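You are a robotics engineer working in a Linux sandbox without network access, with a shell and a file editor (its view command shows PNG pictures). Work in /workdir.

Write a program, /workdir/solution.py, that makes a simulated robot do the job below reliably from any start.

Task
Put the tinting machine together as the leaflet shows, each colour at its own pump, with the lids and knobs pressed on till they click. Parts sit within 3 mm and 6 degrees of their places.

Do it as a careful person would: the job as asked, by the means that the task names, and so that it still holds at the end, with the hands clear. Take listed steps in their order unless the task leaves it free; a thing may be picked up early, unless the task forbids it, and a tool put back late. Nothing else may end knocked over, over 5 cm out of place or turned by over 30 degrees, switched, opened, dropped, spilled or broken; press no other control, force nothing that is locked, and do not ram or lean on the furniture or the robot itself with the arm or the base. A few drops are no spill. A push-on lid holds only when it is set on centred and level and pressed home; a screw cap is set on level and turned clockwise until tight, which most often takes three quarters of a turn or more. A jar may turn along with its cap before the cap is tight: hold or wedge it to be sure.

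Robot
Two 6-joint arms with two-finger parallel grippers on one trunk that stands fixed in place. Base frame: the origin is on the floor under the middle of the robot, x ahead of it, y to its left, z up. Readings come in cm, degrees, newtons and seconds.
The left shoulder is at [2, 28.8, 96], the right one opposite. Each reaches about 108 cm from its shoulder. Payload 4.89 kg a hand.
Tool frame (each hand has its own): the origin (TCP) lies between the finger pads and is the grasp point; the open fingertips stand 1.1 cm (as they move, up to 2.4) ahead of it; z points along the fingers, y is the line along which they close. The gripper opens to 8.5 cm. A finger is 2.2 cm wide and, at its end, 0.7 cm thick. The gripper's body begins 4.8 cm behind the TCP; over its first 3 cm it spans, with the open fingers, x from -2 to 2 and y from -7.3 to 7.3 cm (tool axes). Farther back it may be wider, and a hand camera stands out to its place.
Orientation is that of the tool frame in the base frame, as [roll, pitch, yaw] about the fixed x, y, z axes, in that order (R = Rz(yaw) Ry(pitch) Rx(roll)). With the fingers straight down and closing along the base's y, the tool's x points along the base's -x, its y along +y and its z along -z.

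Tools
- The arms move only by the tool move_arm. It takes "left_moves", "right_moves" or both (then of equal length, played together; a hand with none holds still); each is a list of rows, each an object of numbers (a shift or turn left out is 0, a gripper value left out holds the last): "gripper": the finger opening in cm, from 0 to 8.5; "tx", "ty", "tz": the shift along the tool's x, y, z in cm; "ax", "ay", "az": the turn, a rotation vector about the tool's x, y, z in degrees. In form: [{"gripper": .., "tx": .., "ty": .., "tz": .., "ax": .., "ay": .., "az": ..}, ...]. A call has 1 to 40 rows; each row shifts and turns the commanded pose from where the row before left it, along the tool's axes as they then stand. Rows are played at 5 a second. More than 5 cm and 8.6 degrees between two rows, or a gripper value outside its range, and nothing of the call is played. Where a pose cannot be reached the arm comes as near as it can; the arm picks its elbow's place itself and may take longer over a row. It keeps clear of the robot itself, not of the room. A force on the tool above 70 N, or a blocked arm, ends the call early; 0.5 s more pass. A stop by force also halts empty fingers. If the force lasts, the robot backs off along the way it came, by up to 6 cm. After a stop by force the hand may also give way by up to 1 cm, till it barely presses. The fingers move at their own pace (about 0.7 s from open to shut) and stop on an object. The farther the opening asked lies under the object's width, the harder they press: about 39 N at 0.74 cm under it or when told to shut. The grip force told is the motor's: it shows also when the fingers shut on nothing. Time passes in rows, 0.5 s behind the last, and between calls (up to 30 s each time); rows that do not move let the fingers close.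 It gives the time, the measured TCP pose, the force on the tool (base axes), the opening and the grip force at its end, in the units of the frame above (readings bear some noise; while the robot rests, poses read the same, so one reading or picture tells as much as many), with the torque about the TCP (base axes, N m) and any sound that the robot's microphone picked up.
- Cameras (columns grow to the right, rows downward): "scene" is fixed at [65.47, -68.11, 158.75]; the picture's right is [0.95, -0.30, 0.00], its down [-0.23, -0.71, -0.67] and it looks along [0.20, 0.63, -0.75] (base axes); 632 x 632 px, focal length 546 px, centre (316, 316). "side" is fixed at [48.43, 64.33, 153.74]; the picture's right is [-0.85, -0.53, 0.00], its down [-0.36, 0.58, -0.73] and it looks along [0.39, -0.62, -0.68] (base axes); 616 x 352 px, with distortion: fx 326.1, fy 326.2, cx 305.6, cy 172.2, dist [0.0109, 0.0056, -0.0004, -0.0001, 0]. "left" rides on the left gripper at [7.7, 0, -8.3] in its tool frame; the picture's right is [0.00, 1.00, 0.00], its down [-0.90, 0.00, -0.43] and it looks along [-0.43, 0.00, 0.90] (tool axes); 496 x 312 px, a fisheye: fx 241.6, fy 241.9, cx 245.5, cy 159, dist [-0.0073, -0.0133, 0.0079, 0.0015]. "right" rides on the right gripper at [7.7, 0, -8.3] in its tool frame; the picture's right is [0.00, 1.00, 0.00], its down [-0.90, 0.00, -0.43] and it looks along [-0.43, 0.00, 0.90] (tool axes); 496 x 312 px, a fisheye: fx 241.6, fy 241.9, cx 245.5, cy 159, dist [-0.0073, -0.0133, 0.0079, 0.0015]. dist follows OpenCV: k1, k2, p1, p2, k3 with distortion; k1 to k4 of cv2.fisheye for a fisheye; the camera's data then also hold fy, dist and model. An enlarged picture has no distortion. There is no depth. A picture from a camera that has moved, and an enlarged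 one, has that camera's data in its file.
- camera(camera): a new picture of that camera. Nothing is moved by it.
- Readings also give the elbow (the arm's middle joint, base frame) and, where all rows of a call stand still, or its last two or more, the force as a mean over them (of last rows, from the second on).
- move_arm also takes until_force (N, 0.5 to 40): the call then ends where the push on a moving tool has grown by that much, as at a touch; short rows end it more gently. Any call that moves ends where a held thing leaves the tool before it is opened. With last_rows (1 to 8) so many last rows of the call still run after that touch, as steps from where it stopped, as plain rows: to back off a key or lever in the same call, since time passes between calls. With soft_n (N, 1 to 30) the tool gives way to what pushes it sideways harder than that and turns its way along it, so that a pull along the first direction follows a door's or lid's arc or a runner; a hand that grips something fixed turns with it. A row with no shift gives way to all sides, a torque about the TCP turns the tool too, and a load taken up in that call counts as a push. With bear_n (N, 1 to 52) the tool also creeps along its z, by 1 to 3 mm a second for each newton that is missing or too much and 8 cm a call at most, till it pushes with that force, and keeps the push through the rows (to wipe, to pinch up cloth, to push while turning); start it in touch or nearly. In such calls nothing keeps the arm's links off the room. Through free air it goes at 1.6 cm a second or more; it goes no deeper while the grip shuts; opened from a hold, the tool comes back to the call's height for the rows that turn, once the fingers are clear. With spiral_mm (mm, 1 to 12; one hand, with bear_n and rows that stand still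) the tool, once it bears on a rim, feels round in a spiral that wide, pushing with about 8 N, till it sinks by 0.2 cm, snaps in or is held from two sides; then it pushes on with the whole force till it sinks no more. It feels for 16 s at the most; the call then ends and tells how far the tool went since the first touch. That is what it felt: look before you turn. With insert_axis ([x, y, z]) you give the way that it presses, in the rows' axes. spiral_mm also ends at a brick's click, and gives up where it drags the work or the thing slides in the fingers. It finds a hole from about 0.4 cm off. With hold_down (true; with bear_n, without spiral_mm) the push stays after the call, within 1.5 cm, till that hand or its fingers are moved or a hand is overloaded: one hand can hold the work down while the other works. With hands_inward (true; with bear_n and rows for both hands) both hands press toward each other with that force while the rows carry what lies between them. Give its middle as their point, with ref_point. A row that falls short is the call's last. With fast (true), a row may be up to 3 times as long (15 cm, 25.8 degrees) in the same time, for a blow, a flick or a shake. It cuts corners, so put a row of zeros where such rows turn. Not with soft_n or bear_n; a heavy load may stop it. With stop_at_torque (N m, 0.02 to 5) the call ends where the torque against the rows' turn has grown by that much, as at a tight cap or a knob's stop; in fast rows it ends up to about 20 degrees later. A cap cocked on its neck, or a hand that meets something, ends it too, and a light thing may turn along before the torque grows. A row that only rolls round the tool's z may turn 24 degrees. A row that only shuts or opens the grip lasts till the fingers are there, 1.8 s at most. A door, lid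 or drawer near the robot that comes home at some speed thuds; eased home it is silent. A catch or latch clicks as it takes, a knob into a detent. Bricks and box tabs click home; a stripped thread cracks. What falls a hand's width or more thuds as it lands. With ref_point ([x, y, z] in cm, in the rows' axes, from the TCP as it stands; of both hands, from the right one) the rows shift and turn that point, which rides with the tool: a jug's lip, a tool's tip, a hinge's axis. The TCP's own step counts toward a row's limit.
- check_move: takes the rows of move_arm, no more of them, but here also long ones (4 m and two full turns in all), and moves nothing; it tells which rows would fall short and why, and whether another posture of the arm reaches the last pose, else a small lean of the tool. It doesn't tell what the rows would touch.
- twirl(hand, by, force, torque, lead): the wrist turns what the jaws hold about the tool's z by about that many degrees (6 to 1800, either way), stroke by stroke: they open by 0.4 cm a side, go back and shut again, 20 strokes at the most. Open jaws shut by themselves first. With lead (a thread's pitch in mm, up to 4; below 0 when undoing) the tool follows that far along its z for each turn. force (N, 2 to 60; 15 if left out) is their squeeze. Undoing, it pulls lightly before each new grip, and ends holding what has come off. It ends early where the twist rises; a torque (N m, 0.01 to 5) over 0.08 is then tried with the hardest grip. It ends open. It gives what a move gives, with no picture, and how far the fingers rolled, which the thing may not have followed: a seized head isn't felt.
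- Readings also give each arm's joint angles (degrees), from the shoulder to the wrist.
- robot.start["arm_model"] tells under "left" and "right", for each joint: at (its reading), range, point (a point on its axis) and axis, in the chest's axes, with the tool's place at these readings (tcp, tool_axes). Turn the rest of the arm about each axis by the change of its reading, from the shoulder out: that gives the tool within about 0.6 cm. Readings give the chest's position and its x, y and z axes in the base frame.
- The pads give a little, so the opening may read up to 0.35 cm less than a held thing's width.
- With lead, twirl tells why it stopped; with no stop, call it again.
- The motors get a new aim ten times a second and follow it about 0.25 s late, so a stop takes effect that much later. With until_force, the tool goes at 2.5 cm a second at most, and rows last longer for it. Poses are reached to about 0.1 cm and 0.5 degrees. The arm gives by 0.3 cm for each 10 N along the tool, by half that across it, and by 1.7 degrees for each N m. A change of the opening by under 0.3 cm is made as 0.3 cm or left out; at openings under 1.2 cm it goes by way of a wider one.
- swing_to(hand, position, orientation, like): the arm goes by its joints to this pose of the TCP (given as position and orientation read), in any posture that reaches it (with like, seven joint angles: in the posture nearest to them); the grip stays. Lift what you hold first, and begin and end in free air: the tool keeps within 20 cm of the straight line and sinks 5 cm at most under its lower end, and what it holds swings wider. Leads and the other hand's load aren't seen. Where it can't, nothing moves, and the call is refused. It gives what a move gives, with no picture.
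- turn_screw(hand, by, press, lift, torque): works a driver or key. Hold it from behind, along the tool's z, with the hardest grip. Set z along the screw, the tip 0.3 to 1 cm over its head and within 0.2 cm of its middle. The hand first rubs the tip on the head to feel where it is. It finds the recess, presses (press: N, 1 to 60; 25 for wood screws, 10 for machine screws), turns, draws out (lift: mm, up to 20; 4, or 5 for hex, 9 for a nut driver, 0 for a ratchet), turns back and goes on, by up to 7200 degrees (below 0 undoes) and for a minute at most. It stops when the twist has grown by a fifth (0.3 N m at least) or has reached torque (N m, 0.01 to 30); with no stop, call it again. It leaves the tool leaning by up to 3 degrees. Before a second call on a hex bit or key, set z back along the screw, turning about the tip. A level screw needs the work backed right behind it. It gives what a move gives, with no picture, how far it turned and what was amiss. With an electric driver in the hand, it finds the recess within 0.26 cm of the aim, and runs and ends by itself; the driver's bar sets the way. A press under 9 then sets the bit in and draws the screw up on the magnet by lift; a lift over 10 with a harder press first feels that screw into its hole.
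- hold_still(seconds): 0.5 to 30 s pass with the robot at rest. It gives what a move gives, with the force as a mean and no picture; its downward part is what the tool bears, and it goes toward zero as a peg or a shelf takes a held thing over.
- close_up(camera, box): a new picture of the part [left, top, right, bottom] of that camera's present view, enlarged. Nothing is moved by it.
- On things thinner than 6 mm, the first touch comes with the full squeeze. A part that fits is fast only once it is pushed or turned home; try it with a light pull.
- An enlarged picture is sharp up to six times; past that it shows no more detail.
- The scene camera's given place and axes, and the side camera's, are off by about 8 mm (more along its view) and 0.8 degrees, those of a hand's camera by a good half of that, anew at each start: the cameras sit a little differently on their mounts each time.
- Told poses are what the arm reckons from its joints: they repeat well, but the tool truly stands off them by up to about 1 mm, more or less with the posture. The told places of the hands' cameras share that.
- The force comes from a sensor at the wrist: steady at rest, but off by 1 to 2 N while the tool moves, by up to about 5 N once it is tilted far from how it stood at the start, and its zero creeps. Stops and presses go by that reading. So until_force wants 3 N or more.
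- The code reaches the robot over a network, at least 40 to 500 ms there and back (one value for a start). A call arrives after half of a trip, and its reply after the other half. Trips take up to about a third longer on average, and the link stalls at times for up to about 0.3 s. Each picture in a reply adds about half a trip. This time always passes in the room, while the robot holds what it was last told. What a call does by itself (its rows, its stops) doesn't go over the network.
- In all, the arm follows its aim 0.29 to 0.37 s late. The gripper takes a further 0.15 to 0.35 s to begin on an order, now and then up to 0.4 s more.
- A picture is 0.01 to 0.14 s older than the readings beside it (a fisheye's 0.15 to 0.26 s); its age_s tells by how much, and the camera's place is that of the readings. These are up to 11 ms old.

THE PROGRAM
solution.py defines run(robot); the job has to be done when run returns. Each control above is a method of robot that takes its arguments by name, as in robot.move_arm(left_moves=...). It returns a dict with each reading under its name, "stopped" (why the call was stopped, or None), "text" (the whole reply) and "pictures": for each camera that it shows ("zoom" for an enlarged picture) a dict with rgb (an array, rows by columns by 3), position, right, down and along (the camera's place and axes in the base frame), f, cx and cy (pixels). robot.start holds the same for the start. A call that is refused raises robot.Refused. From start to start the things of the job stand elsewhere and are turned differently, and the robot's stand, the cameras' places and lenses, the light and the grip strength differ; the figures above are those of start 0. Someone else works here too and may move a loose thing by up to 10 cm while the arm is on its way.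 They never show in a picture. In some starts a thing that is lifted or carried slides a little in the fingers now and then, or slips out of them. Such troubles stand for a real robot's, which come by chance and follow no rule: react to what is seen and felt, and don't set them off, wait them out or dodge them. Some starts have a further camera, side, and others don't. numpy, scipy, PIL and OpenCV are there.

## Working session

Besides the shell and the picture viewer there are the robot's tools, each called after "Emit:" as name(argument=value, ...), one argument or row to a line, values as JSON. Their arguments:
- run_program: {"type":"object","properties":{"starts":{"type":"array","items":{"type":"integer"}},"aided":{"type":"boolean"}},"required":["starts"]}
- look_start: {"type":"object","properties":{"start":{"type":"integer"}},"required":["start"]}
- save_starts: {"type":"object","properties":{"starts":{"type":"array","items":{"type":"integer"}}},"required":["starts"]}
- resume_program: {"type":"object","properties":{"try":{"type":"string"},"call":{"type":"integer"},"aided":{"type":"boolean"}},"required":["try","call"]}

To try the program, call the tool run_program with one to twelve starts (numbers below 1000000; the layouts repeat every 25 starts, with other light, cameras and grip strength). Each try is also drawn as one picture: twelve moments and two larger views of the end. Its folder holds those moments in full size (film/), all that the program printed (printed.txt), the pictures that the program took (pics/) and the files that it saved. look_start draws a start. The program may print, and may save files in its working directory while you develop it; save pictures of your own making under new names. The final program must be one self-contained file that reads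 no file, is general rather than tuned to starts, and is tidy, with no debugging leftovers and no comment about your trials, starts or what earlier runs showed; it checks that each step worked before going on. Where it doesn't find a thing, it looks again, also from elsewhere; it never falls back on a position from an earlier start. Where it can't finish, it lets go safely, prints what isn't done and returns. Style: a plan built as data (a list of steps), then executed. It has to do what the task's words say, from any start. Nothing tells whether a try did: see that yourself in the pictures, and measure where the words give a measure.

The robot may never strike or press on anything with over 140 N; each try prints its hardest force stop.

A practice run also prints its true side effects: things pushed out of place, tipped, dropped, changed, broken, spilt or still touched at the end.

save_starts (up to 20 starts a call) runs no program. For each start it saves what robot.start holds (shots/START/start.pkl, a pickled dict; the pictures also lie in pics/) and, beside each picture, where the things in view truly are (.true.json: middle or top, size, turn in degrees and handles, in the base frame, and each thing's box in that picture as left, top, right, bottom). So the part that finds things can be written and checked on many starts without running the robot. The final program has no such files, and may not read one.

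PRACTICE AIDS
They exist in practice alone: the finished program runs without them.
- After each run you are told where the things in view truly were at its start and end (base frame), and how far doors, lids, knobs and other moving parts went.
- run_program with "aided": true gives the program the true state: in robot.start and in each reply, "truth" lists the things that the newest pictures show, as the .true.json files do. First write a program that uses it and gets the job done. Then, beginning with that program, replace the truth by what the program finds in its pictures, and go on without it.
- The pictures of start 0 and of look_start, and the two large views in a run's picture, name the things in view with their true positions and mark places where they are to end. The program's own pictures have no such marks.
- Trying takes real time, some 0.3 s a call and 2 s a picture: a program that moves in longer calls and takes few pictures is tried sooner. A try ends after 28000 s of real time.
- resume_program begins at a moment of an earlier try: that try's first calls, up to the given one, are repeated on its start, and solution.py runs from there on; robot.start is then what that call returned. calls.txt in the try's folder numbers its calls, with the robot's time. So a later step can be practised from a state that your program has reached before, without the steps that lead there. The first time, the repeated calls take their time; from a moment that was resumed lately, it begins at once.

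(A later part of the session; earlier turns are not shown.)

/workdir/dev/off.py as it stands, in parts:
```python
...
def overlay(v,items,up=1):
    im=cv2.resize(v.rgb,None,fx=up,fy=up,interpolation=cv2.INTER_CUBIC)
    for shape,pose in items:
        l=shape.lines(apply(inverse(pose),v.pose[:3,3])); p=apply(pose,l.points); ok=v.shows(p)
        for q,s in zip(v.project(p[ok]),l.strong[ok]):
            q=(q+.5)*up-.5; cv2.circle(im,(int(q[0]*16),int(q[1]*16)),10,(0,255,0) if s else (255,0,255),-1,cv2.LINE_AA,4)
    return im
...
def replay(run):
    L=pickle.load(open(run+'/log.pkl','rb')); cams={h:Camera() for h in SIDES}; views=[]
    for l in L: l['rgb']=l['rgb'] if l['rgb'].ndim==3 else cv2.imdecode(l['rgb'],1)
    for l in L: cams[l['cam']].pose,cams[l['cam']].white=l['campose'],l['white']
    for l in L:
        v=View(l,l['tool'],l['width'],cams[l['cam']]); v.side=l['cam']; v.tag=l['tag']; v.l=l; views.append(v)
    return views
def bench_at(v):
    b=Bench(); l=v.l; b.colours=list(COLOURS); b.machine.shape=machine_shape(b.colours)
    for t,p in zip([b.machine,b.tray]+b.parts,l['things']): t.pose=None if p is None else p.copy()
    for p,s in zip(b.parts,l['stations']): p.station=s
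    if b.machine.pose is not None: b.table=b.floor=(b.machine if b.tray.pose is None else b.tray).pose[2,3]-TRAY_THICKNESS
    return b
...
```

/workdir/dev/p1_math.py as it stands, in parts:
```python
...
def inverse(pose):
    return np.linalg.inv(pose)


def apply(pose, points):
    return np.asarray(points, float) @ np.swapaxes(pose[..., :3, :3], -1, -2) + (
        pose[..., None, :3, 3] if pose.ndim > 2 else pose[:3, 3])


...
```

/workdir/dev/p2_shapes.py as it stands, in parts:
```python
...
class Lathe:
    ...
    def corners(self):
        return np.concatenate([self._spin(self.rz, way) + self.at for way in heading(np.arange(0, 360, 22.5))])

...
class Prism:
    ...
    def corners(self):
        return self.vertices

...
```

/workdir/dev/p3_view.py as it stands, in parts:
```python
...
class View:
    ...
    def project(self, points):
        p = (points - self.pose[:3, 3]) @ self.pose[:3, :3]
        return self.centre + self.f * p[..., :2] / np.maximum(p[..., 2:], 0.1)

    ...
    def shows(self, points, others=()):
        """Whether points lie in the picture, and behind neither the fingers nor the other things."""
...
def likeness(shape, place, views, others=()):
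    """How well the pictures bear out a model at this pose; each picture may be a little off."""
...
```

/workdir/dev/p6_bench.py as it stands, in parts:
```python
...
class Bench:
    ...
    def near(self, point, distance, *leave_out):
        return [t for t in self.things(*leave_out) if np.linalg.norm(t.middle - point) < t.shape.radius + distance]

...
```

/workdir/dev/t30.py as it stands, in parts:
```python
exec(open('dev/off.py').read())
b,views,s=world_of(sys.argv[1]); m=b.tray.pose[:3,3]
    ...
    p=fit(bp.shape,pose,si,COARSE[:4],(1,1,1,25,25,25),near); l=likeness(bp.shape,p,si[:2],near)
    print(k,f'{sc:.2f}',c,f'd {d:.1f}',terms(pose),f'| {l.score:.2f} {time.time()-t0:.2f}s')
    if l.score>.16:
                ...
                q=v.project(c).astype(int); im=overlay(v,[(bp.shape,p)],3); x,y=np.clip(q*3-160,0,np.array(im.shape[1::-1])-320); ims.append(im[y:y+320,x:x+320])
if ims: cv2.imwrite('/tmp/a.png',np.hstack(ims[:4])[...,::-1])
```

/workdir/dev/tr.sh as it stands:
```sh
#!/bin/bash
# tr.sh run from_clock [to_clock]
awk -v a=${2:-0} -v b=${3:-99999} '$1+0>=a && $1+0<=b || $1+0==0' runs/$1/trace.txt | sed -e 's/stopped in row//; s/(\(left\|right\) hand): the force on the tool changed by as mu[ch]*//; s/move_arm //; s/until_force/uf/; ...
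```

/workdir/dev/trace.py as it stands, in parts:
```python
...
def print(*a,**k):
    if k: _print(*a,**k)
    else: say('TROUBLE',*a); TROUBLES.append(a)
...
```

Emit:
run_program(
  starts=[204,224,226,9214,48221,223,300202,5200,731205],
)

```text
start 204: the program ran to its end; ended at 882 s after 449 calls; force stops 0; side effects: none; picture: runs/018_start204/film.png
truly, at the start (base frame, cm): tinting machine middle [66.5, -7.8, 85.0], turned -89.0 degrees; red canister middle [76.6, 22.0, 84.7], turned 100.0 degrees; stirring paddle middle [77.0, -28.9, 85.7], turned 26.0 degrees; red plunger middle [55.7, -12.3, 84.2], turned 118.0 degrees; yellow canister middle [76.9, 29.8, 84.7], turned 6.0 degrees; stirring paddle middle [66.2, -30.3, 85.7], turned 27.0 degrees; yellow plunger middle [57.5, -49.5, 83.3], turned -150.0 degrees; blue canister middle [72.9, 11.1, 84.7], turned -15.0 degrees; stirring paddle middle [77.7, -43.5, 85.7], turned -8.0 degrees; blue plunger middle [81.0, -8.3, 81.3], turned -97.0 degrees; canister lid middle [62.2, 33.4, 81.4], turned 168.0 degrees; grey stirrer knob middle [60.0, -31.3, 81.8], turned 1.0 degrees; canister lid middle [63.8, 19.8, 81.6], turned 167.0 degrees; grey stirrer knob middle [60.5, -39.0, 81.8], turned 67.0 degrees; canister lid middle [61.3, 10.9, 81.6], turned -89.0 degrees; grey stirrer knob middle [64.8, -49.6, 80.9], turned 64.0 degrees
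truly, at the end (base frame, cm): tinting machine middle [66.5, -7.8, 85.0], turned -89.0 degrees; red canister middle [69.6, 1.2, 87.3], turned 70.0 degrees; stirring paddle middle [70.0, -16.7, 88.7], turned 37.0 degrees; red plunger middle [63.1, 1.1, 87.4], turned 128.0 degrees; yellow canister middle [69.8, -7.7, 87.3], turned -74.0 degrees; stirring paddle middle [69.7, 1.2, 88.7], turned 48.0 degrees; yellow plunger middle [63.3, -7.9, 87.4], turned -100.0 degrees; blue canister middle [70.0, -16.7, 87.3], turned -85.0 degrees; stirring paddle middle [69.8, -7.6, 88.7], turned 22.0 degrees; blue plunger middle [63.6, -16.9, 87.4], turned -158.0 degrees; canister lid middle [69.8, -7.7, 91.1], turned 46.0 degrees; grey stirrer knob middle [69.8, -7.6, 93.5], turned 21.0 degrees; canister lid middle [70.0, -16.7, 91.1], turned 147.0 degrees; grey stirrer knob middle [69.7, 1.2, 93.5], turned 98.0 degrees; canister lid middle [69.6, 1.2, 91.1], turned -59.0 degrees; grey stirrer knob middle [70.0, -16.7, 93.5], turned 164.0 degrees
done 15 troubles 1 pics 101 real 1307s cpu 74s mem 332

start 224: the program ran to its end; ended at 890 s after 453 calls; force stops 0; side effects: none; picture: runs/018_start224/film.png
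truly, at the start (base frame, cm): tinting machine middle [83.3, -1.8, 84.9], turned -11.0 degrees; red canister middle [86.8, 33.1, 84.7], turned 129.0 degrees; stirring paddle middle [93.1, -19.4, 82.3], turned -142.0 degrees; red plunger middle [73.4, -13.6, 84.2], turned -103.0 degrees; yellow canister middle [87.8, 44.0, 84.4], turned -31.0 degrees; stirring paddle middle [83.4, -26.0, 85.7], turned -45.0 degrees; yellow plunger middle [72.0, -37.4, 84.2], turned 127.0 degrees; blue canister middle [83.7, 19.1, 84.7], turned -51.0 degrees; stirring paddle middle [80.5, -37.6, 85.7], turned 145.0 degrees; blue plunger middle [76.4, -18.0, 84.2], turned -90.0 degrees; canister lid middle [71.8, 38.4, 81.6], turned -90.0 degrees; grey stirrer knob middle [67.7, -14.1, 81.8], turned -41.0 degrees; canister lid middle [71.8, 29.6, 81.6], turned -90.0 degrees; grey stirrer knob middle [66.8, -25.4, 81.8], turned 179.0 degrees; canister lid middle [68.0, 21.5, 81.6], turned 174.0 degrees; grey stirrer knob middle [66.4, -34.4, 81.8], turned -12.0 degrees
truly, at the end (base frame, cm): tinting machine middle [83.3, -1.7, 84.9], turned -11.0 degrees; red canister middle [75.2, 3.1, 87.3], turned 72.0 degrees; stirring paddle middle [92.9, -0.2, 88.6], turned -172.0 degrees; red plunger middle [73.9, -3.3, 87.4], turned -38.0 degrees; yellow canister middle [84.0, 1.4, 87.2], turned -174.0 degrees; stirring paddle middle [84.1, 1.4, 88.7], turned -27.0 degrees; yellow plunger middle [82.8, -4.9, 87.3], turned 178.0 degrees; blue canister middle [92.8, -0.2, 87.1], turned -87.0 degrees; stirring paddle middle [75.2, 3.0, 88.7], turned 175.0 degrees; blue plunger middle [91.6, -6.5, 87.2], turned -65.0 degrees; canister lid middle [84.0, 1.4, 91.1], turned -116.0 degrees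; grey stirrer knob middle [92.9, -0.2, 93.4], turned -40.0 degrees; canister lid middle [92.9, -0.2, 91.0], turned -111.0 degrees; grey stirrer knob middle [84.1, 1.4, 93.4], turned -157.0 degrees; canister lid middle [75.2, 3.1, 91.1], turned 148.0 degrees; grey stirrer knob middle [75.2, 3.0, 93.5], turned 23.0 degrees
done 15 troubles 1 pics 99 real 1344s cpu 82s mem 331

start 226: the program ran to its end; ended at 1030 s after 410 calls; force stops 0; side effects: none; picture: runs/018_start226/film.png
truly, at the start (base frame, cm): tinting machine middle [66.6, 2.0, 85.0], turned -90.0 degrees; red canister middle [70.5, 30.2, 84.7], turned -74.0 degrees; stirring paddle middle [79.9, -13.9, 85.5], turned -157.0 degrees; red plunger middle [77.1, -6.2, 84.2], turned 47.0 degrees; yellow canister middle [71.3, 44.2, 84.3], turned 127.0 degrees; stirring paddle middle [74.9, -25.5, 85.7], turned 14.0 degrees; yellow plunger middle [56.8, -41.3, 81.0], turned 20.0 degrees; blue canister middle [79.5, 28.6, 84.8], turned -97.0 degrees; stirring paddle middle [72.0, -34.2, 85.7], turned 73.0 degrees; blue plunger middle [78.9, -32.5, 83.3], turned 71.0 degrees; canister lid middle [59.6, 42.9, 81.4], turned -127.0 degrees; grey stirrer knob middle [61.3, -19.9, 81.8], turned -179.0 degrees; canister lid middle [61.8, 29.6, 81.6], turned -90.0 degrees; grey stirrer knob middle [56.3, -24.9, 81.8], turned 139.0 degrees; canister lid middle [61.9, 22.4, 81.6], turned -179.0 degrees; grey stirrer knob middle [62.8, -32.2, 81.8], turned 140.0 degrees
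truly, at the end (base frame, cm): tinting machine middle [66.6, 2.0, 85.0], turned -90.0 degrees; red canister middle [69.9, 11.0, 87.3], turned -114.0 degrees; stirring paddle middle [69.9, -7.0, 88.7], turned -131.0 degrees; red plunger middle [63.4, 11.0, 87.4], turned 58.0 degrees; yellow canister middle [69.9, 2.0, 87.3], turned 35.0 degrees; stirring paddle middle [69.9, 2.0, 88.7], turned 36.0 degrees; yellow plunger middle [63.4, 2.0, 87.4], turned -174.0 degrees; blue canister middle [69.9, -7.0, 87.3], turned -140.0 degrees; stirring paddle middle [69.9, 11.1, 88.7], turned 115.0 degrees; blue plunger middle [63.4, -7.0, 87.4], turned 101.0 degrees; canister lid middle [69.9, 11.0, 91.1], turned 123.0 degrees; grey stirrer knob middle [69.9, -7.0, 93.5], turned -168.0 degrees; canister lid middle [69.9, 2.0, 91.1], turned -59.0 degrees; grey stirrer knob middle [69.9, 11.1, 93.5], turned 171.0 degrees; canister lid middle [69.9, -7.0, 91.1], turned 152.0 degrees; grey stirrer knob middle [69.9, 2.0, 93.5], turned 161.0 degrees
done 15 troubles 0 pics 88 real 1423s cpu 67s mem 332

start 9214: the program ran to its end; ended at 1024 s after 474 calls; force stops 0; side effects: none; picture: runs/018_start9214/film.png
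truly, at the start (base frame, cm): tinting machine middle [81.6, -8.0, 85.0], turned -90.0 degrees; red canister middle [81.4, 23.1, 84.7], turned 0.0 degrees; stirring paddle middle [72.8, -56.2, 81.6], turned 22.0 degrees; red plunger middle [105.2, -19.0, 81.5], turned 107.0 degrees; yellow canister middle [87.5, 30.9, 84.7], turned -144.0 degrees; stirring paddle middle [88.4, -36.0, 85.7], turned -45.0 degrees; yellow plunger middle [94.3, -33.0, 83.3], turned -178.0 degrees; blue canister middle [94.4, 18.0, 84.8], turned 63.0 degrees; stirring paddle middle [83.6, -56.6, 81.6], turned -22.0 degrees; blue plunger middle [91.7, -2.7, 84.2], turned 131.0 degrees; canister lid middle [72.0, 31.0, 81.5], turned 120.0 degrees; grey stirrer knob middle [71.0, -19.6, 81.8], turned 145.0 degrees; canister lid middle [72.7, 21.3, 81.6], turned -54.0 degrees; grey stirrer knob middle [74.9, -27.9, 81.8], turned 73.0 degrees; canister lid middle [76.8, 10.8, 81.6], turned -90.0 degrees; grey stirrer knob middle [79.1, -41.4, 81.8], turned 170.0 degrees
truly, at the end (base frame, cm): tinting machine middle [81.7, -8.0, 85.0], turned -90.0 degrees; red canister middle [84.9, 1.0, 87.3], turned -22.0 degrees; stirring paddle middle [84.7, -8.0, 88.7], turned 57.0 degrees; red plunger middle [78.4, 0.9, 87.4], turned -69.0 degrees; yellow canister middle [84.8, -8.0, 87.3], turned 165.0 degrees; stirring paddle middle [84.9, 1.1, 88.7], turned -16.0 degrees; yellow plunger middle [78.5, -8.0, 87.4], turned -159.0 degrees; blue canister middle [84.9, -17.0, 87.3], turned 24.0 degrees; stirring paddle middle [85.0, -17.0, 88.7], turned 143.0 degrees; blue plunger middle [78.5, -17.1, 87.4], turned 139.0 degrees; canister lid middle [84.9, 1.0, 91.1], turned 150.0 degrees; grey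 stirrer knob middle [84.9, 1.1, 93.5], turned 174.0 degrees; canister lid middle [84.8, -8.0, 91.1], turned -75.0 degrees; grey stirrer knob middle [84.7, -8.0, 93.5], turned 94.0 degrees; canister lid middle [84.9, -17.0, 91.1], turned -141.0 degrees; grey stirrer knob middle [85.0, -17.0, 93.5], turned -160.0 degrees
done 15 troubles 1 pics 108 real 1382s cpu 88s mem 329

start 48221: the program ran to its end; ended at 883 s after 425 calls; force stops 0; side effects: none; picture: runs/018_start48221/film.png
truly, at the start (base frame, cm): tinting machine middle [71.6, -8.0, 85.0], turned -90.0 degrees; red canister middle [79.2, 13.3, 84.7], turned 77.0 degrees; stirring paddle middle [80.0, -26.1, 85.7], turned 66.0 degrees; red plunger middle [84.2, -17.2, 83.3], turned 41.0 degrees; yellow canister middle [74.7, 22.4, 84.7], turned -52.0 degrees; stirring paddle middle [61.5, -36.0, 85.7], turned 97.0 degrees; yellow plunger middle [71.1, -46.1, 84.2], turned 23.0 degrees; blue canister middle [84.2, 21.2, 84.8], turned 166.0 degrees; stirring paddle middle [82.4, -44.8, 85.7], turned 168.0 degrees; blue plunger middle [83.8, -9.5, 83.3], turned 177.0 degrees; canister lid middle [64.0, 33.2, 81.4], turned 23.0 degrees; grey stirrer knob middle [66.0, -29.9, 81.8], turned 145.0 degrees; canister lid middle [62.6, 18.5, 81.6], turned 3.0 degrees; grey stirrer knob middle [69.9, -38.8, 81.8], turned 116.0 degrees; canister lid middle [69.9, 11.3, 81.6], turned 178.0 degrees; grey stirrer knob middle [63.9, -46.9, 81.8], turned 26.0 degrees
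truly, at the end (base frame, cm): tinting machine middle [71.6, -8.0, 85.0], turned -90.0 degrees; red canister middle [74.9, 1.0, 87.3], turned 29.0 degrees; stirring paddle middle [75.0, -8.1, 88.7], turned 78.0 degrees; red plunger middle [68.5, 1.0, 87.4], turned 4.0 degrees; yellow canister middle [74.9, -8.1, 87.3], turned -68.0 degrees; stirring paddle middle [74.9, 1.1, 88.7], turned 129.0 degrees; yellow plunger middle [68.5, -8.0, 87.4], turned 46.0 degrees; blue canister middle [74.9, -17.0, 87.3], turned 120.0 degrees; stirring paddle middle [74.9, -17.1, 88.7], turned -170.0 degrees; blue plunger middle [68.5, -17.0, 87.4], turned 170.0 degrees; canister lid middle [74.9, 1.0, 91.1], turned -74.0 degrees; grey stirrer knob middle [75.0, -8.1, 93.5], turned 157.0 degrees; canister lid middle [74.9, -8.1, 91.1], turned -15.0 degrees; grey stirrer knob middle [74.9, -17.1, 93.5], turned 78.0 degrees; canister lid middle [74.9, -17.0, 91.1], turned 161.0 degrees; grey stirrer knob middle [74.9, 1.1, 93.5], turned 66.0 degrees
done 15 troubles 0 pics 92 real 1312s cpu 71s mem 335

start 223: the program ran to its end; ended at 835 s after 404 calls; force stops 0; side effects: none; picture: runs/018_start223/film.png
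truly, at the start (base frame, cm): tinting machine middle [76.6, -3.0, 85.0], turned -90.0 degrees; red canister middle [82.1, 24.8, 84.7], turned -90.0 degrees; stirring paddle middle [89.7, -21.1, 85.5], turned 114.0 degrees; red plunger middle [77.5, -28.9, 84.2], turned -28.0 degrees; yellow canister middle [83.0, 39.1, 84.3], turned 52.0 degrees; stirring paddle middle [89.0, -31.5, 85.8], turned 18.0 degrees; yellow plunger middle [71.8, -31.9, 84.2], turned -169.0 degrees; blue canister middle [82.1, 16.4, 84.7], turned -90.0 degrees; stirring paddle middle [83.7, -48.3, 82.2], turned -49.0 degrees; blue plunger middle [80.8, -20.0, 84.2], turned -141.0 degrees; canister lid middle [70.9, 37.8, 81.5], turned 76.0 degrees; grey stirrer knob middle [71.5, -25.0, 81.8], turned -135.0 degrees; canister lid middle [71.8, 24.6, 81.6], turned -90.0 degrees; grey stirrer knob middle [65.7, -31.5, 81.8], turned 64.0 degrees; canister lid middle [74.1, 16.2, 81.6], turned 5.0 degrees; grey stirrer knob middle [76.6, -44.9, 80.9], turned -51.0 degrees
truly, at the end (base frame, cm): tinting machine middle [76.6, -3.0, 85.0], turned -90.0 degrees; red canister middle [79.9, 6.0, 87.3], turned -71.0 degrees; stirring paddle middle [79.9, -3.0, 88.7], turned 118.0 degrees; red plunger middle [73.4, 5.9, 87.4], turned -3.0 degrees; yellow canister middle [79.9, -3.0, 87.3], turned -41.0 degrees; stirring paddle middle [79.8, 6.1, 88.7], turned 43.0 degrees; yellow plunger middle [73.4, -3.0, 87.4], turned -152.0 degrees; blue canister middle [79.8, -12.0, 87.3], turned -123.0 degrees; stirring paddle middle [79.9, -12.0, 88.7], turned 98.0 degrees; blue plunger middle [73.4, -12.0, 87.4], turned 166.0 degrees; canister lid middle [79.9, 6.0, 91.1], turned -18.0 degrees; grey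 stirrer knob middle [79.9, -3.0, 93.5], turned -79.0 degrees; canister lid middle [79.9, -3.0, 91.1], turned -102.0 degrees; grey stirrer knob middle [79.8, 6.1, 93.5], turned 90.0 degrees; canister lid middle [79.8, -12.0, 91.1], turned -18.0 degrees; grey stirrer knob middle [79.9, -12.0, 93.5], turned 53.0 degrees
done 15 troubles 0 pics 90 real 1199s cpu 71s mem 331

start 300202: the program ran to its end; ended at 1292 s after 669 calls; force stops 0; side effects: tm plunger blue on the floor; picture: runs/018_start300202/film.png
truly, at the start (base frame, cm): tinting machine middle [78.5, -7.8, 85.0], turned 92.0 degrees; red canister middle [81.9, 18.7, 84.7], turned 65.0 degrees; stirring paddle middle [74.9, -27.7, 85.7], turned -26.0 degrees; red plunger middle [64.0, -21.3, 84.2], turned 23.0 degrees; yellow canister middle [83.7, 28.9, 84.6], turned 119.0 degrees; stirring paddle middle [78.4, -36.0, 85.7], turned -45.0 degrees; yellow plunger middle [83.8, -45.7, 83.3], turned 62.0 degrees; blue canister middle [77.1, 11.4, 84.7], turned -90.0 degrees; stirring paddle middle [88.5, -21.7, 82.1], turned 161.0 degrees; blue plunger middle [63.9, -11.7, 84.2], turned 172.0 degrees; canister lid middle [69.2, 31.7, 81.6], turned 157.0 degrees; grey stirrer knob middle [66.5, -32.6, 81.8], turned -36.0 degrees; canister lid middle [64.4, 20.3, 81.6], turned 86.0 degrees; grey stirrer knob middle [66.0, -39.5, 81.8], turned -171.0 degrees; canister lid middle [64.6, 9.8, 81.6], turned -157.0 degrees; grey stirrer knob middle [70.6, -49.6, 81.2], turned 69.0 degrees
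truly, at the end (base frame, cm): tinting machine middle [78.5, -7.8, 85.0], turned 92.0 degrees; red canister middle [75.7, -16.9, 87.3], turned 30.0 degrees; stirring paddle middle [75.7, -16.9, 88.7], turned -12.0 degrees; red plunger middle [64.0, -21.3, 84.2], turned 23.0 degrees; yellow canister middle [75.4, -7.9, 87.3], turned 92.0 degrees; stirring paddle middle [75.5, -7.9, 88.7], turned -21.0 degrees; yellow plunger middle [83.8, -45.7, 83.3], turned 62.0 degrees; blue canister middle [75.0, 1.0, 87.3], turned -126.0 degrees; stirring paddle middle [75.1, 1.1, 88.7], turned 29.0 degrees; blue plunger middle [44.8, -21.0, 1.0], turned -65.0 degrees; canister lid middle [75.0, 1.0, 91.1], turned 131.0 degrees; grey stirrer knob middle [75.7, -16.9, 93.5], turned -22.0 degrees; canister lid middle [75.4, -7.9, 91.1], turned 72.0 degrees; grey stirrer knob middle [75.1, 1.1, 93.5], turned 42.0 degrees; canister lid middle [75.7, -16.9, 91.1], turned -173.0 degrees; grey stirrer knob middle [75.5, -7.9, 93.5], turned 139.0 degrees
done 12 troubles 8 pics 203 real 1873s cpu 153s mem 334

start 5200: the program ran to its end; ended at 1055 s after 448 calls; force stops 0; side effects: none; picture: runs/018_start5200/film.png
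truly, at the start (base frame, cm): tinting machine middle [81.6, -3.0, 85.0], turned -90.0 degrees; red canister middle [86.6, 21.0, 84.7], turned -73.0 degrees; stirring paddle middle [97.9, -17.7, 82.1], turned -90.0 degrees; red plunger middle [90.7, -41.1, 84.2], turned -120.0 degrees; yellow canister middle [87.1, 33.2, 84.7], turned -90.0 degrees; stirring paddle middle [94.8, -12.0, 81.9], turned 163.0 degrees; yellow plunger middle [82.9, -42.2, 84.2], turned -156.0 degrees; blue canister middle [92.8, 12.1, 84.8], turned -85.0 degrees; stirring paddle middle [97.9, -33.7, 82.9], turned -92.0 degrees; blue plunger middle [71.5, -14.8, 84.2], turned -161.0 degrees; canister lid middle [76.5, 38.6, 81.3], turned -144.0 degrees; grey stirrer knob middle [70.7, -22.6, 81.8], turned -84.0 degrees; canister lid middle [73.2, 25.6, 81.6], turned -162.0 degrees; grey stirrer knob middle [76.3, -30.3, 81.8], turned -25.0 degrees; canister lid middle [76.8, 15.8, 81.6], turned -90.0 degrees; grey stirrer knob middle [72.4, -35.4, 81.8], turned 45.0 degrees
truly, at the end (base frame, cm): tinting machine middle [81.6, -3.0, 85.0], turned -90.0 degrees; red canister middle [84.9, 6.0, 87.3], turned -96.0 degrees; stirring paddle middle [84.9, -3.0, 88.7], turned -118.0 degrees; red plunger middle [78.5, 6.0, 87.4], turned -82.0 degrees; yellow canister middle [84.9, -3.0, 87.3], turned -112.0 degrees; stirring paddle middle [84.9, -12.0, 88.7], turned -22.0 degrees; yellow plunger middle [78.5, -3.0, 87.4], turned -158.0 degrees; blue canister middle [84.9, -12.0, 87.3], turned -137.0 degrees; stirring paddle middle [84.9, 5.9, 88.7], turned -108.0 degrees; blue plunger middle [78.4, -12.0, 87.4], turned -173.0 degrees; canister lid middle [84.9, -3.0, 91.1], turned 91.0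 degrees; grey stirrer knob middle [84.9, -3.0, 93.5], turned -48.0 degrees; canister lid middle [84.9, 6.0, 91.1], turned 174.0 degrees; grey stirrer knob middle [84.9, -12.0, 93.5], turned -18.0 degrees; canister lid middle [84.9, -12.0, 91.1], turned -122.0 degrees; grey stirrer knob middle [84.9, 5.9, 93.5], turned 81.0 degrees
done 15 troubles 1 pics 102 real 1428s cpu 98s mem 333

start 731205: the program ran to its end; ended at 920 s after 441 calls; force stops 0; side effects: none; picture: runs/018_start731205/film.png
truly, at the start (base frame, cm): tinting machine middle [71.6, 2.0, 85.0], turned -90.0 degrees; red canister middle [77.1, 29.8, 84.7], turned -90.0 degrees; stirring paddle middle [92.0, 1.5, 82.7], turned -79.0 degrees; red plunger middle [72.8, -41.6, 81.0], turned 32.0 degrees; yellow canister middle [77.6, 43.5, 84.4], turned -29.0 degrees; stirring paddle middle [85.1, -9.6, 85.5], turned -99.0 degrees; yellow plunger middle [78.1, -33.2, 84.2], turned -14.0 degrees; blue canister middle [77.1, 21.4, 84.7], turned -90.0 degrees; stirring paddle middle [76.8, -24.5, 85.7], turned -60.0 degrees; blue plunger middle [81.7, 8.6, 84.2], turned -18.0 degrees; canister lid middle [62.0, 38.7, 81.6], turned -54.0 degrees; grey stirrer knob middle [69.4, -16.2, 81.8], turned 3.0 degrees; canister lid middle [66.8, 29.6, 81.6], turned -90.0 degrees; grey stirrer knob middle [70.5, -21.5, 81.8], turned 65.0 degrees; canister lid middle [66.8, 20.8, 81.6], turned -90.0 degrees; grey stirrer knob middle [64.9, -30.7, 81.8], turned -73.0 degrees
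truly, at the end (base frame, cm): tinting machine middle [71.6, 2.0, 85.0], turned -90.0 degrees; red canister middle [74.8, 11.0, 87.3], turned -165.0 degrees; stirring paddle middle [74.9, -7.1, 88.7], turned -72.0 degrees; red plunger middle [68.4, 11.0, 87.4], turned -172.0 degrees; yellow canister middle [74.9, 2.0, 87.3], turned -129.0 degrees; stirring paddle middle [74.9, 2.1, 88.7], turned -86.0 degrees; yellow plunger middle [68.5, 2.0, 87.4], turned -1.0 degrees; blue canister middle [74.9, -7.1, 87.3], turned -116.0 degrees; stirring paddle middle [74.9, 11.1, 88.7], turned -26.0 degrees; blue plunger middle [68.4, -7.0, 87.4], turned -45.0 degrees; canister lid middle [74.8, 11.0, 91.1], turned -81.0 degrees; grey stirrer knob middle [74.9, -7.1, 93.5], turned 78.0 degrees; canister lid middle [74.9, 2.0, 91.1], turned -107.0 degrees; grey stirrer knob middle [74.9, 2.1, 93.5], turned 29.0 degrees; canister lid middle [74.9, -7.1, 91.1], turned -57.0 degrees; grey stirrer knob middle [74.9, 11.1, 93.5], turned -42.0 degrees
done 15 troubles 1 pics 94 real 1368s cpu 91s mem 333
```

```bash
cd /workdir; grep TROUBLE runs/018_*/trace.txt | cut -c10-140; a=$(grep "blue plunger" runs/018_start300202/trace.txt | head -1 | awk '{print $1}'); W=220 dev/tr.sh 018_start300202 $a | head -30
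```

```text
start204/trace.txt: 375.4 TROUBLE mount lid 1 of 3: the part is not where it was
start224/trace.txt: 337.1 TROUBLE mount paddle 3 of 3: something is in the fingers' way
start300202/trace.txt: 646.1 TROUBLE mount knob 1 of 3: it does not click
start300202/trace.txt: 945.5 TROUBLE mount plunger 1 of 3: a plunger was not found
start300202/trace.txt:1012.7 TROUBLE mount plunger 1 of 3: a plunger was not found
start300202/trace.txt:1080.3 TROUBLE mount plunger 1 of 3: a plunger was not found
start300202/trace.txt:1147.5 TROUBLE mount plunger 1 of 3: a plunger was not found
start300202/trace.txt:1214.9 TROUBLE mount plunger 1 of 3: a plunger was not found
start300202/trace.txt:1280.0 TROUBLE mount plunger 1 of 3: a plunger was not found
start300202/trace.txt:1291.8 TROUBLE Not done: mount plunger 1 of 3; mount plunger 2 of 3; mount plunger 3 of 3; inspect the machin
start5200/trace.txt: 660.8 TROUBLE mount lid 3 of 3: the part is not where it was
start731205/trace.txt: 345.8 TROUBLE mount paddle 3 of 3: the fingers missed the part
start9214/trace.txt: 369.6 TROUBLE mount paddle 3 of 3: the machine is not where it was
 887.9 located [83.84 -45.64 83.32] pic 94
 887.9 locate blue plunger False
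 904.2 SEARCH EVERYWHERE ['blue plunger']
 945.5 TROUBLE mount plunger 1 of 3: a plunger was not found
 945.5 free hands [('left', None, 8.5), ('right', None, 8.5)]
 954.0 locate blue plunger False
 970.0 SEARCH EVERYWHERE ['blue plunger']
1012.7 TROUBLE mount plunger 1 of 3: a plunger was not found
1012.7 free hands [('left', None, 8.5), ('right', None, 8.5)]
1022.9 locate blue plunger False
1038.6 SEARCH EVERYWHERE ['blue plunger']
1080.3 TROUBLE mount plunger 1 of 3: a plunger was not found
1080.3 free hands [('left', None, 8.5), ('right', None, 8.5)]
1089.6 locate blue plunger False
1105.6 SEARCH EVERYWHERE ['blue plunger']
1147.5 TROUBLE mount plunger 1 of 3: a plunger was not found
1147.5 free hands [('left', None, 8.5), ('right', None, 8.5)]
1156.3 locate blue plunger False
1171.9 SEARCH EVERYWHERE ['blue plunger']
1214.9 TROUBLE mount plunger 1 of 3: a plunger was not found
1214.9 free hands [('left', None, 8.5), ('right', None, 8.5)]
1223.4 locate blue plunger False
1238.8 SEARCH EVERYWHERE ['blue plunger']
1280.0 TROUBLE mount plunger 1 of 3: a plunger was not found
1280.0 free hands [('left', None, 8.5), ('right', None, 8.5)]
1291.8 TROUBLE Not done: mount plunger 1 of 3; mount plunger 2 of 3; mount plunger 3 of 3; inspect the machine; take the hands away
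```

```bash
cd /workdir; W=200 dev/tr.sh 018_start300202 555 800 | grep -v "width\|seat moved"; cat > dev/t31.py <<'E'
exec(open('dev/off.py').read())
V=replay('runs/'+sys.argv[1]); k=int(sys.argv[2]); prev=None
for n,v in enumerate(V):
    b=bench_at(v); p=b.parts[k]
    if p.pose is None: print(n,'None',end='; '); continue
    if prev is None: prev=p.pose
    o=b.near(p.middle,12,p,b.tray)
    if v.shows(apply(p.pose,p.shape.corners[::5]),o).mean()>.5: l=likeness(p.shape,p.pose,[v],o); print(n,v.tag,f'{l.score:.2f}',end='; ')
    if n>int(sys.argv[3]): break
E
python dev/t31.py 018_start300202 14 95
```

```text
 556.9 short 0.32 True {'search': False} F [-0.3 0.2 0. ] lateral [-0.02 -0.03]
 571.3 {'uf': 38} STOP None heard snap F [-3.5, 0.1, 27.4] at [76.46, -16.6, 94.12]
 575.4 pressed
 575.4 mounted lid True e0.65 p1.00 ev54 off [0.02 -0.08 -0.04] tilt 0.1 pic 63
 575.4 locate knob [70.66 -49.57 81.25]
 585.2 located [70.61 -49.58 81.22] pic 66
 585.2 pick knob [66. -39.5 81.8] t0 right cost 0.8 w2.6 th-0 lean0 station -9.0
 590.5 hover e0.62 p1.00 ev25 moved [0. -0.01 0. ] pic 67
 605.2 hold e0.64 p1.00 ev21 foot moved [0.11 0.02 0.59] swung 26.6 pic 68
 608.9 hold e0.57 p1.00 ev19 foot moved [0.01 0. 0.39] swung 0.9 pic 69
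 620.8 short 0.04 True {'search': False} F [-1. 0.6 4.9] lateral [-0.08 -0.04]
 622.7 {} STOP None heard thud F [-0.8, -0.2, 0.4] at [76.19, -17.61, 94.45]
 625.0 {} STOP None heard thud, thud F [-1.1, -0.3, 0.1] at [78.07, -19.76, 99.53]
 639.1 {'uf': 20} STOP 10 F [-1.6, -0.5, 6.2] at [76.44, -16.67, 96.16]
 646.1 TROUBLE mount knob 1 of 3: it does not click
 646.1 free hands [('left', None, 6.0), ('right', None, 6.04)]
 648.5 locate knob [75.62 -16.82 93.55]
 662.0 located [65.81 -10.59 82.26] pic 75
 662.0 locate knob [65.81 -10.59 82.26]
 674.8 located [65.76 -10.62 82.21] pic 78
 674.8 pick knob [66.5 -32.6 81.8] t0 right cost 0.8 w2.6 th-0 lean0 station -9.0
 681.9 hover e0.57 p1.00 ev23 moved [-0.03 0.01 0. ] pic 79
 697.9 hold e0.58 p1.00 ev22 foot moved [-0.01 -0.01 0.12] swung 1.1 pic 80
 709.8 short 0.32 True {'search': False} F [-0.5 0. 0.1] lateral [-0.05 -0.01]
 721.5 {'uf': 38} STOP None heard snap F [-1.4, -1.1, 27.6] at [76.54, -16.6, 96.92]
 725.7 pressed
 725.7 mounted knob True e0.55 p1.00 ev23 off [-0.06 -0.01 0.09] tilt 0.5 pic 81
 725.7 pick knob [70.6 -49.6 81.2] t48 right cost 3.9 w2.6 th20 lean29 station 0.0
 731.0 hover e0.61 p1.00 ev25 moved [-0.03 0.02 0.02] pic 82
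 746.8 hold e0.64 p1.00 ev22 foot moved [-0.02 -0.02 0.07] swung 1.8 pic 83
 757.4 short 0.38 True {'search': False} F [0.1 -0.2 1. ] lateral [0.05 -0.01]
 768.8 {'uf': 38} STOP None heard snap F [-1.8, -1.2, 24.9] at [76.11, -7.68, 96.94]
 772.9 pressed
 772.9 mounted knob True e0.49 p1.00 ev20 off [0.05 0.03 0.18] tilt 0.5 pic 84
 772.9 pick knob [65.8 -10.6 82.2] t90 right cost 10.6 w2.6 th90 lean10 station None
 780.6 hover e0.51 p1.00 ev26 moved [0.02 0.02 0.04] pic 85
0 None; 1 None; 2 None; 3 None; 4 None; 5 None; 6 None; 7 None; 8 None; 9 None; 10 None; 11 None; 12 None; 13 None; 14 None; 15 None; 16 None; 17 None; 18 None; 19 None; 20 None; 31 line_up 0.75; 32 check 0.69; 40 line_up 0.60; 41 check 0.71; 43 line_up 0.66; 44 check 0.73; 56 line_up 0.71; 57 check 0.78; 59 line_up 0.64; 62 line_up 0.69; 63 check 0.71; 68 line_up 0.69; 69 line_up 0.65; 73 look 0.00; 74 look 0.00; 75 look 0.00; 76 None; 77 None; 78 None; 79 None; 80 None; 81 None; 82 None; 83 None; 84 None; 85 None; 86 None; 87 None; 88 None; 89 None; 90 None; 91 None; 92 None; 93 None; 94 None; 95 None; 96 None; 97 None; 98 None; 99 None; 100 None; 101 None; 102 None; 103 None; 104 None; 105 None; 106 None; 107 None; 108 None; 109 None; 110 None; 111 None; 112 None; 113 None; 114 None; 115 None; 116 None; 117 None; 118 None; 119 None; 120 None; 121 None; 122 None; 123 None; 124 None; 125 None; 126 None; 127 None; 128 None; 129 None; 130 None; 131 None; 132 None; 133 None; 134 None; 135 None; 136 None; 137 None; 138 None; 139 None; 140 None; 141 None; 142 None; 143 None; 144 None; 145 None; 146 None; 147 None; 148 None; 149 None; 150 None; 151 None; 152 None; 153 None; 154 None; 155 None; 156 None; 157 None; 158 None; 159 None; 160 None; 161 None; 162 None; 163 None; 164 None; 165 None; 166 None; 167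 None; 168 None; 169 None; 170 None; 171 None; 172 None; 173 None; 174 None; 175 None; 176 None; 177 None; 178 None; 179 None; 180 None; 181 None; 182 None; 183 None; 184 None; 185 None; 186 None; 187 None; 188 None; 189 None; 190 None; 191 None; 192 None; 193 None; 194 None; 195 None; 196 None; 197 None; 198 None; 199 None; 200 None; 201 None; 202 None; 
```

View /workdir/runs/018_start300202/film.png

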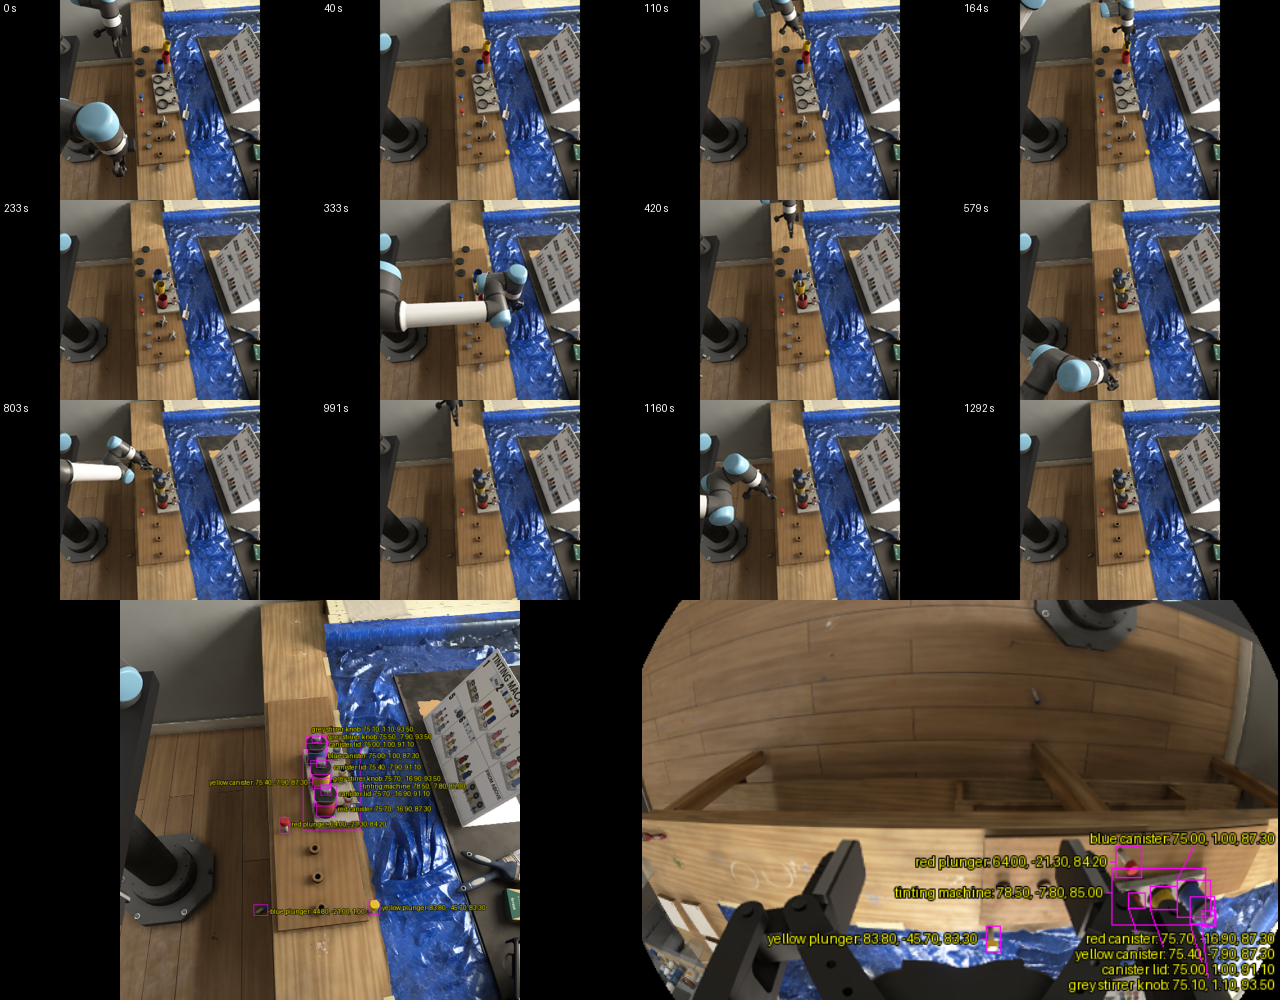

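```bash
cd /workdir; cat > dev/t32.py <<'E'
exec(open('dev/off.py').read())
V=replay('runs/'+sys.argv[1]); ims=[]
for n in map(int,sys.argv[2:]):
    v=V[n]; b=bench_at(v); p=b.parts[v.l['holding']]; q=v.project(p.middle); print(n,np.round(inverse(v.tool)@p.pose,2)[:3], v.tool[:3,2], v.l['width'])
    for items in ([],[(p.shape,p.pose)]):
        im=overlay(v,items,3); x,y=np.clip((q*3).astype(int)-300,0,np.array(im.shape[1::-1])-600); ims.append(cv2.resize(im[y:y+600,x:x+600],(420,420),interpolation=cv2.INTER_AREA))
cv2.imwrite('/tmp/a.png',np.vstack([np.hstack(ims[::2]),np.hstack(ims[1::2])])[...,::-1])
E
python dev/t32.py 018_start300202 68 69 80
```

```text
68 [[ 0.8   0.6   0.01 -0.01]
 [ 0.6  -0.8   0.   -0.  ]
 [ 0.01  0.   -1.    2.98]] [-0. -0. -1.] 2.56
69 [[ 0.71  0.54  0.45 -0.12]
 [ 0.6  -0.8  -0.   -0.01]
 [ 0.36  0.27 -0.89  2.39]] [-0.3   0.34 -0.89] 2.56
80 [[ 0.68  0.74  0.    0.08]
 [ 0.74 -0.68  0.    0.  ]
 [ 0.    0.   -1.    2.98]] [-0.  0. -1.] 2.6
```

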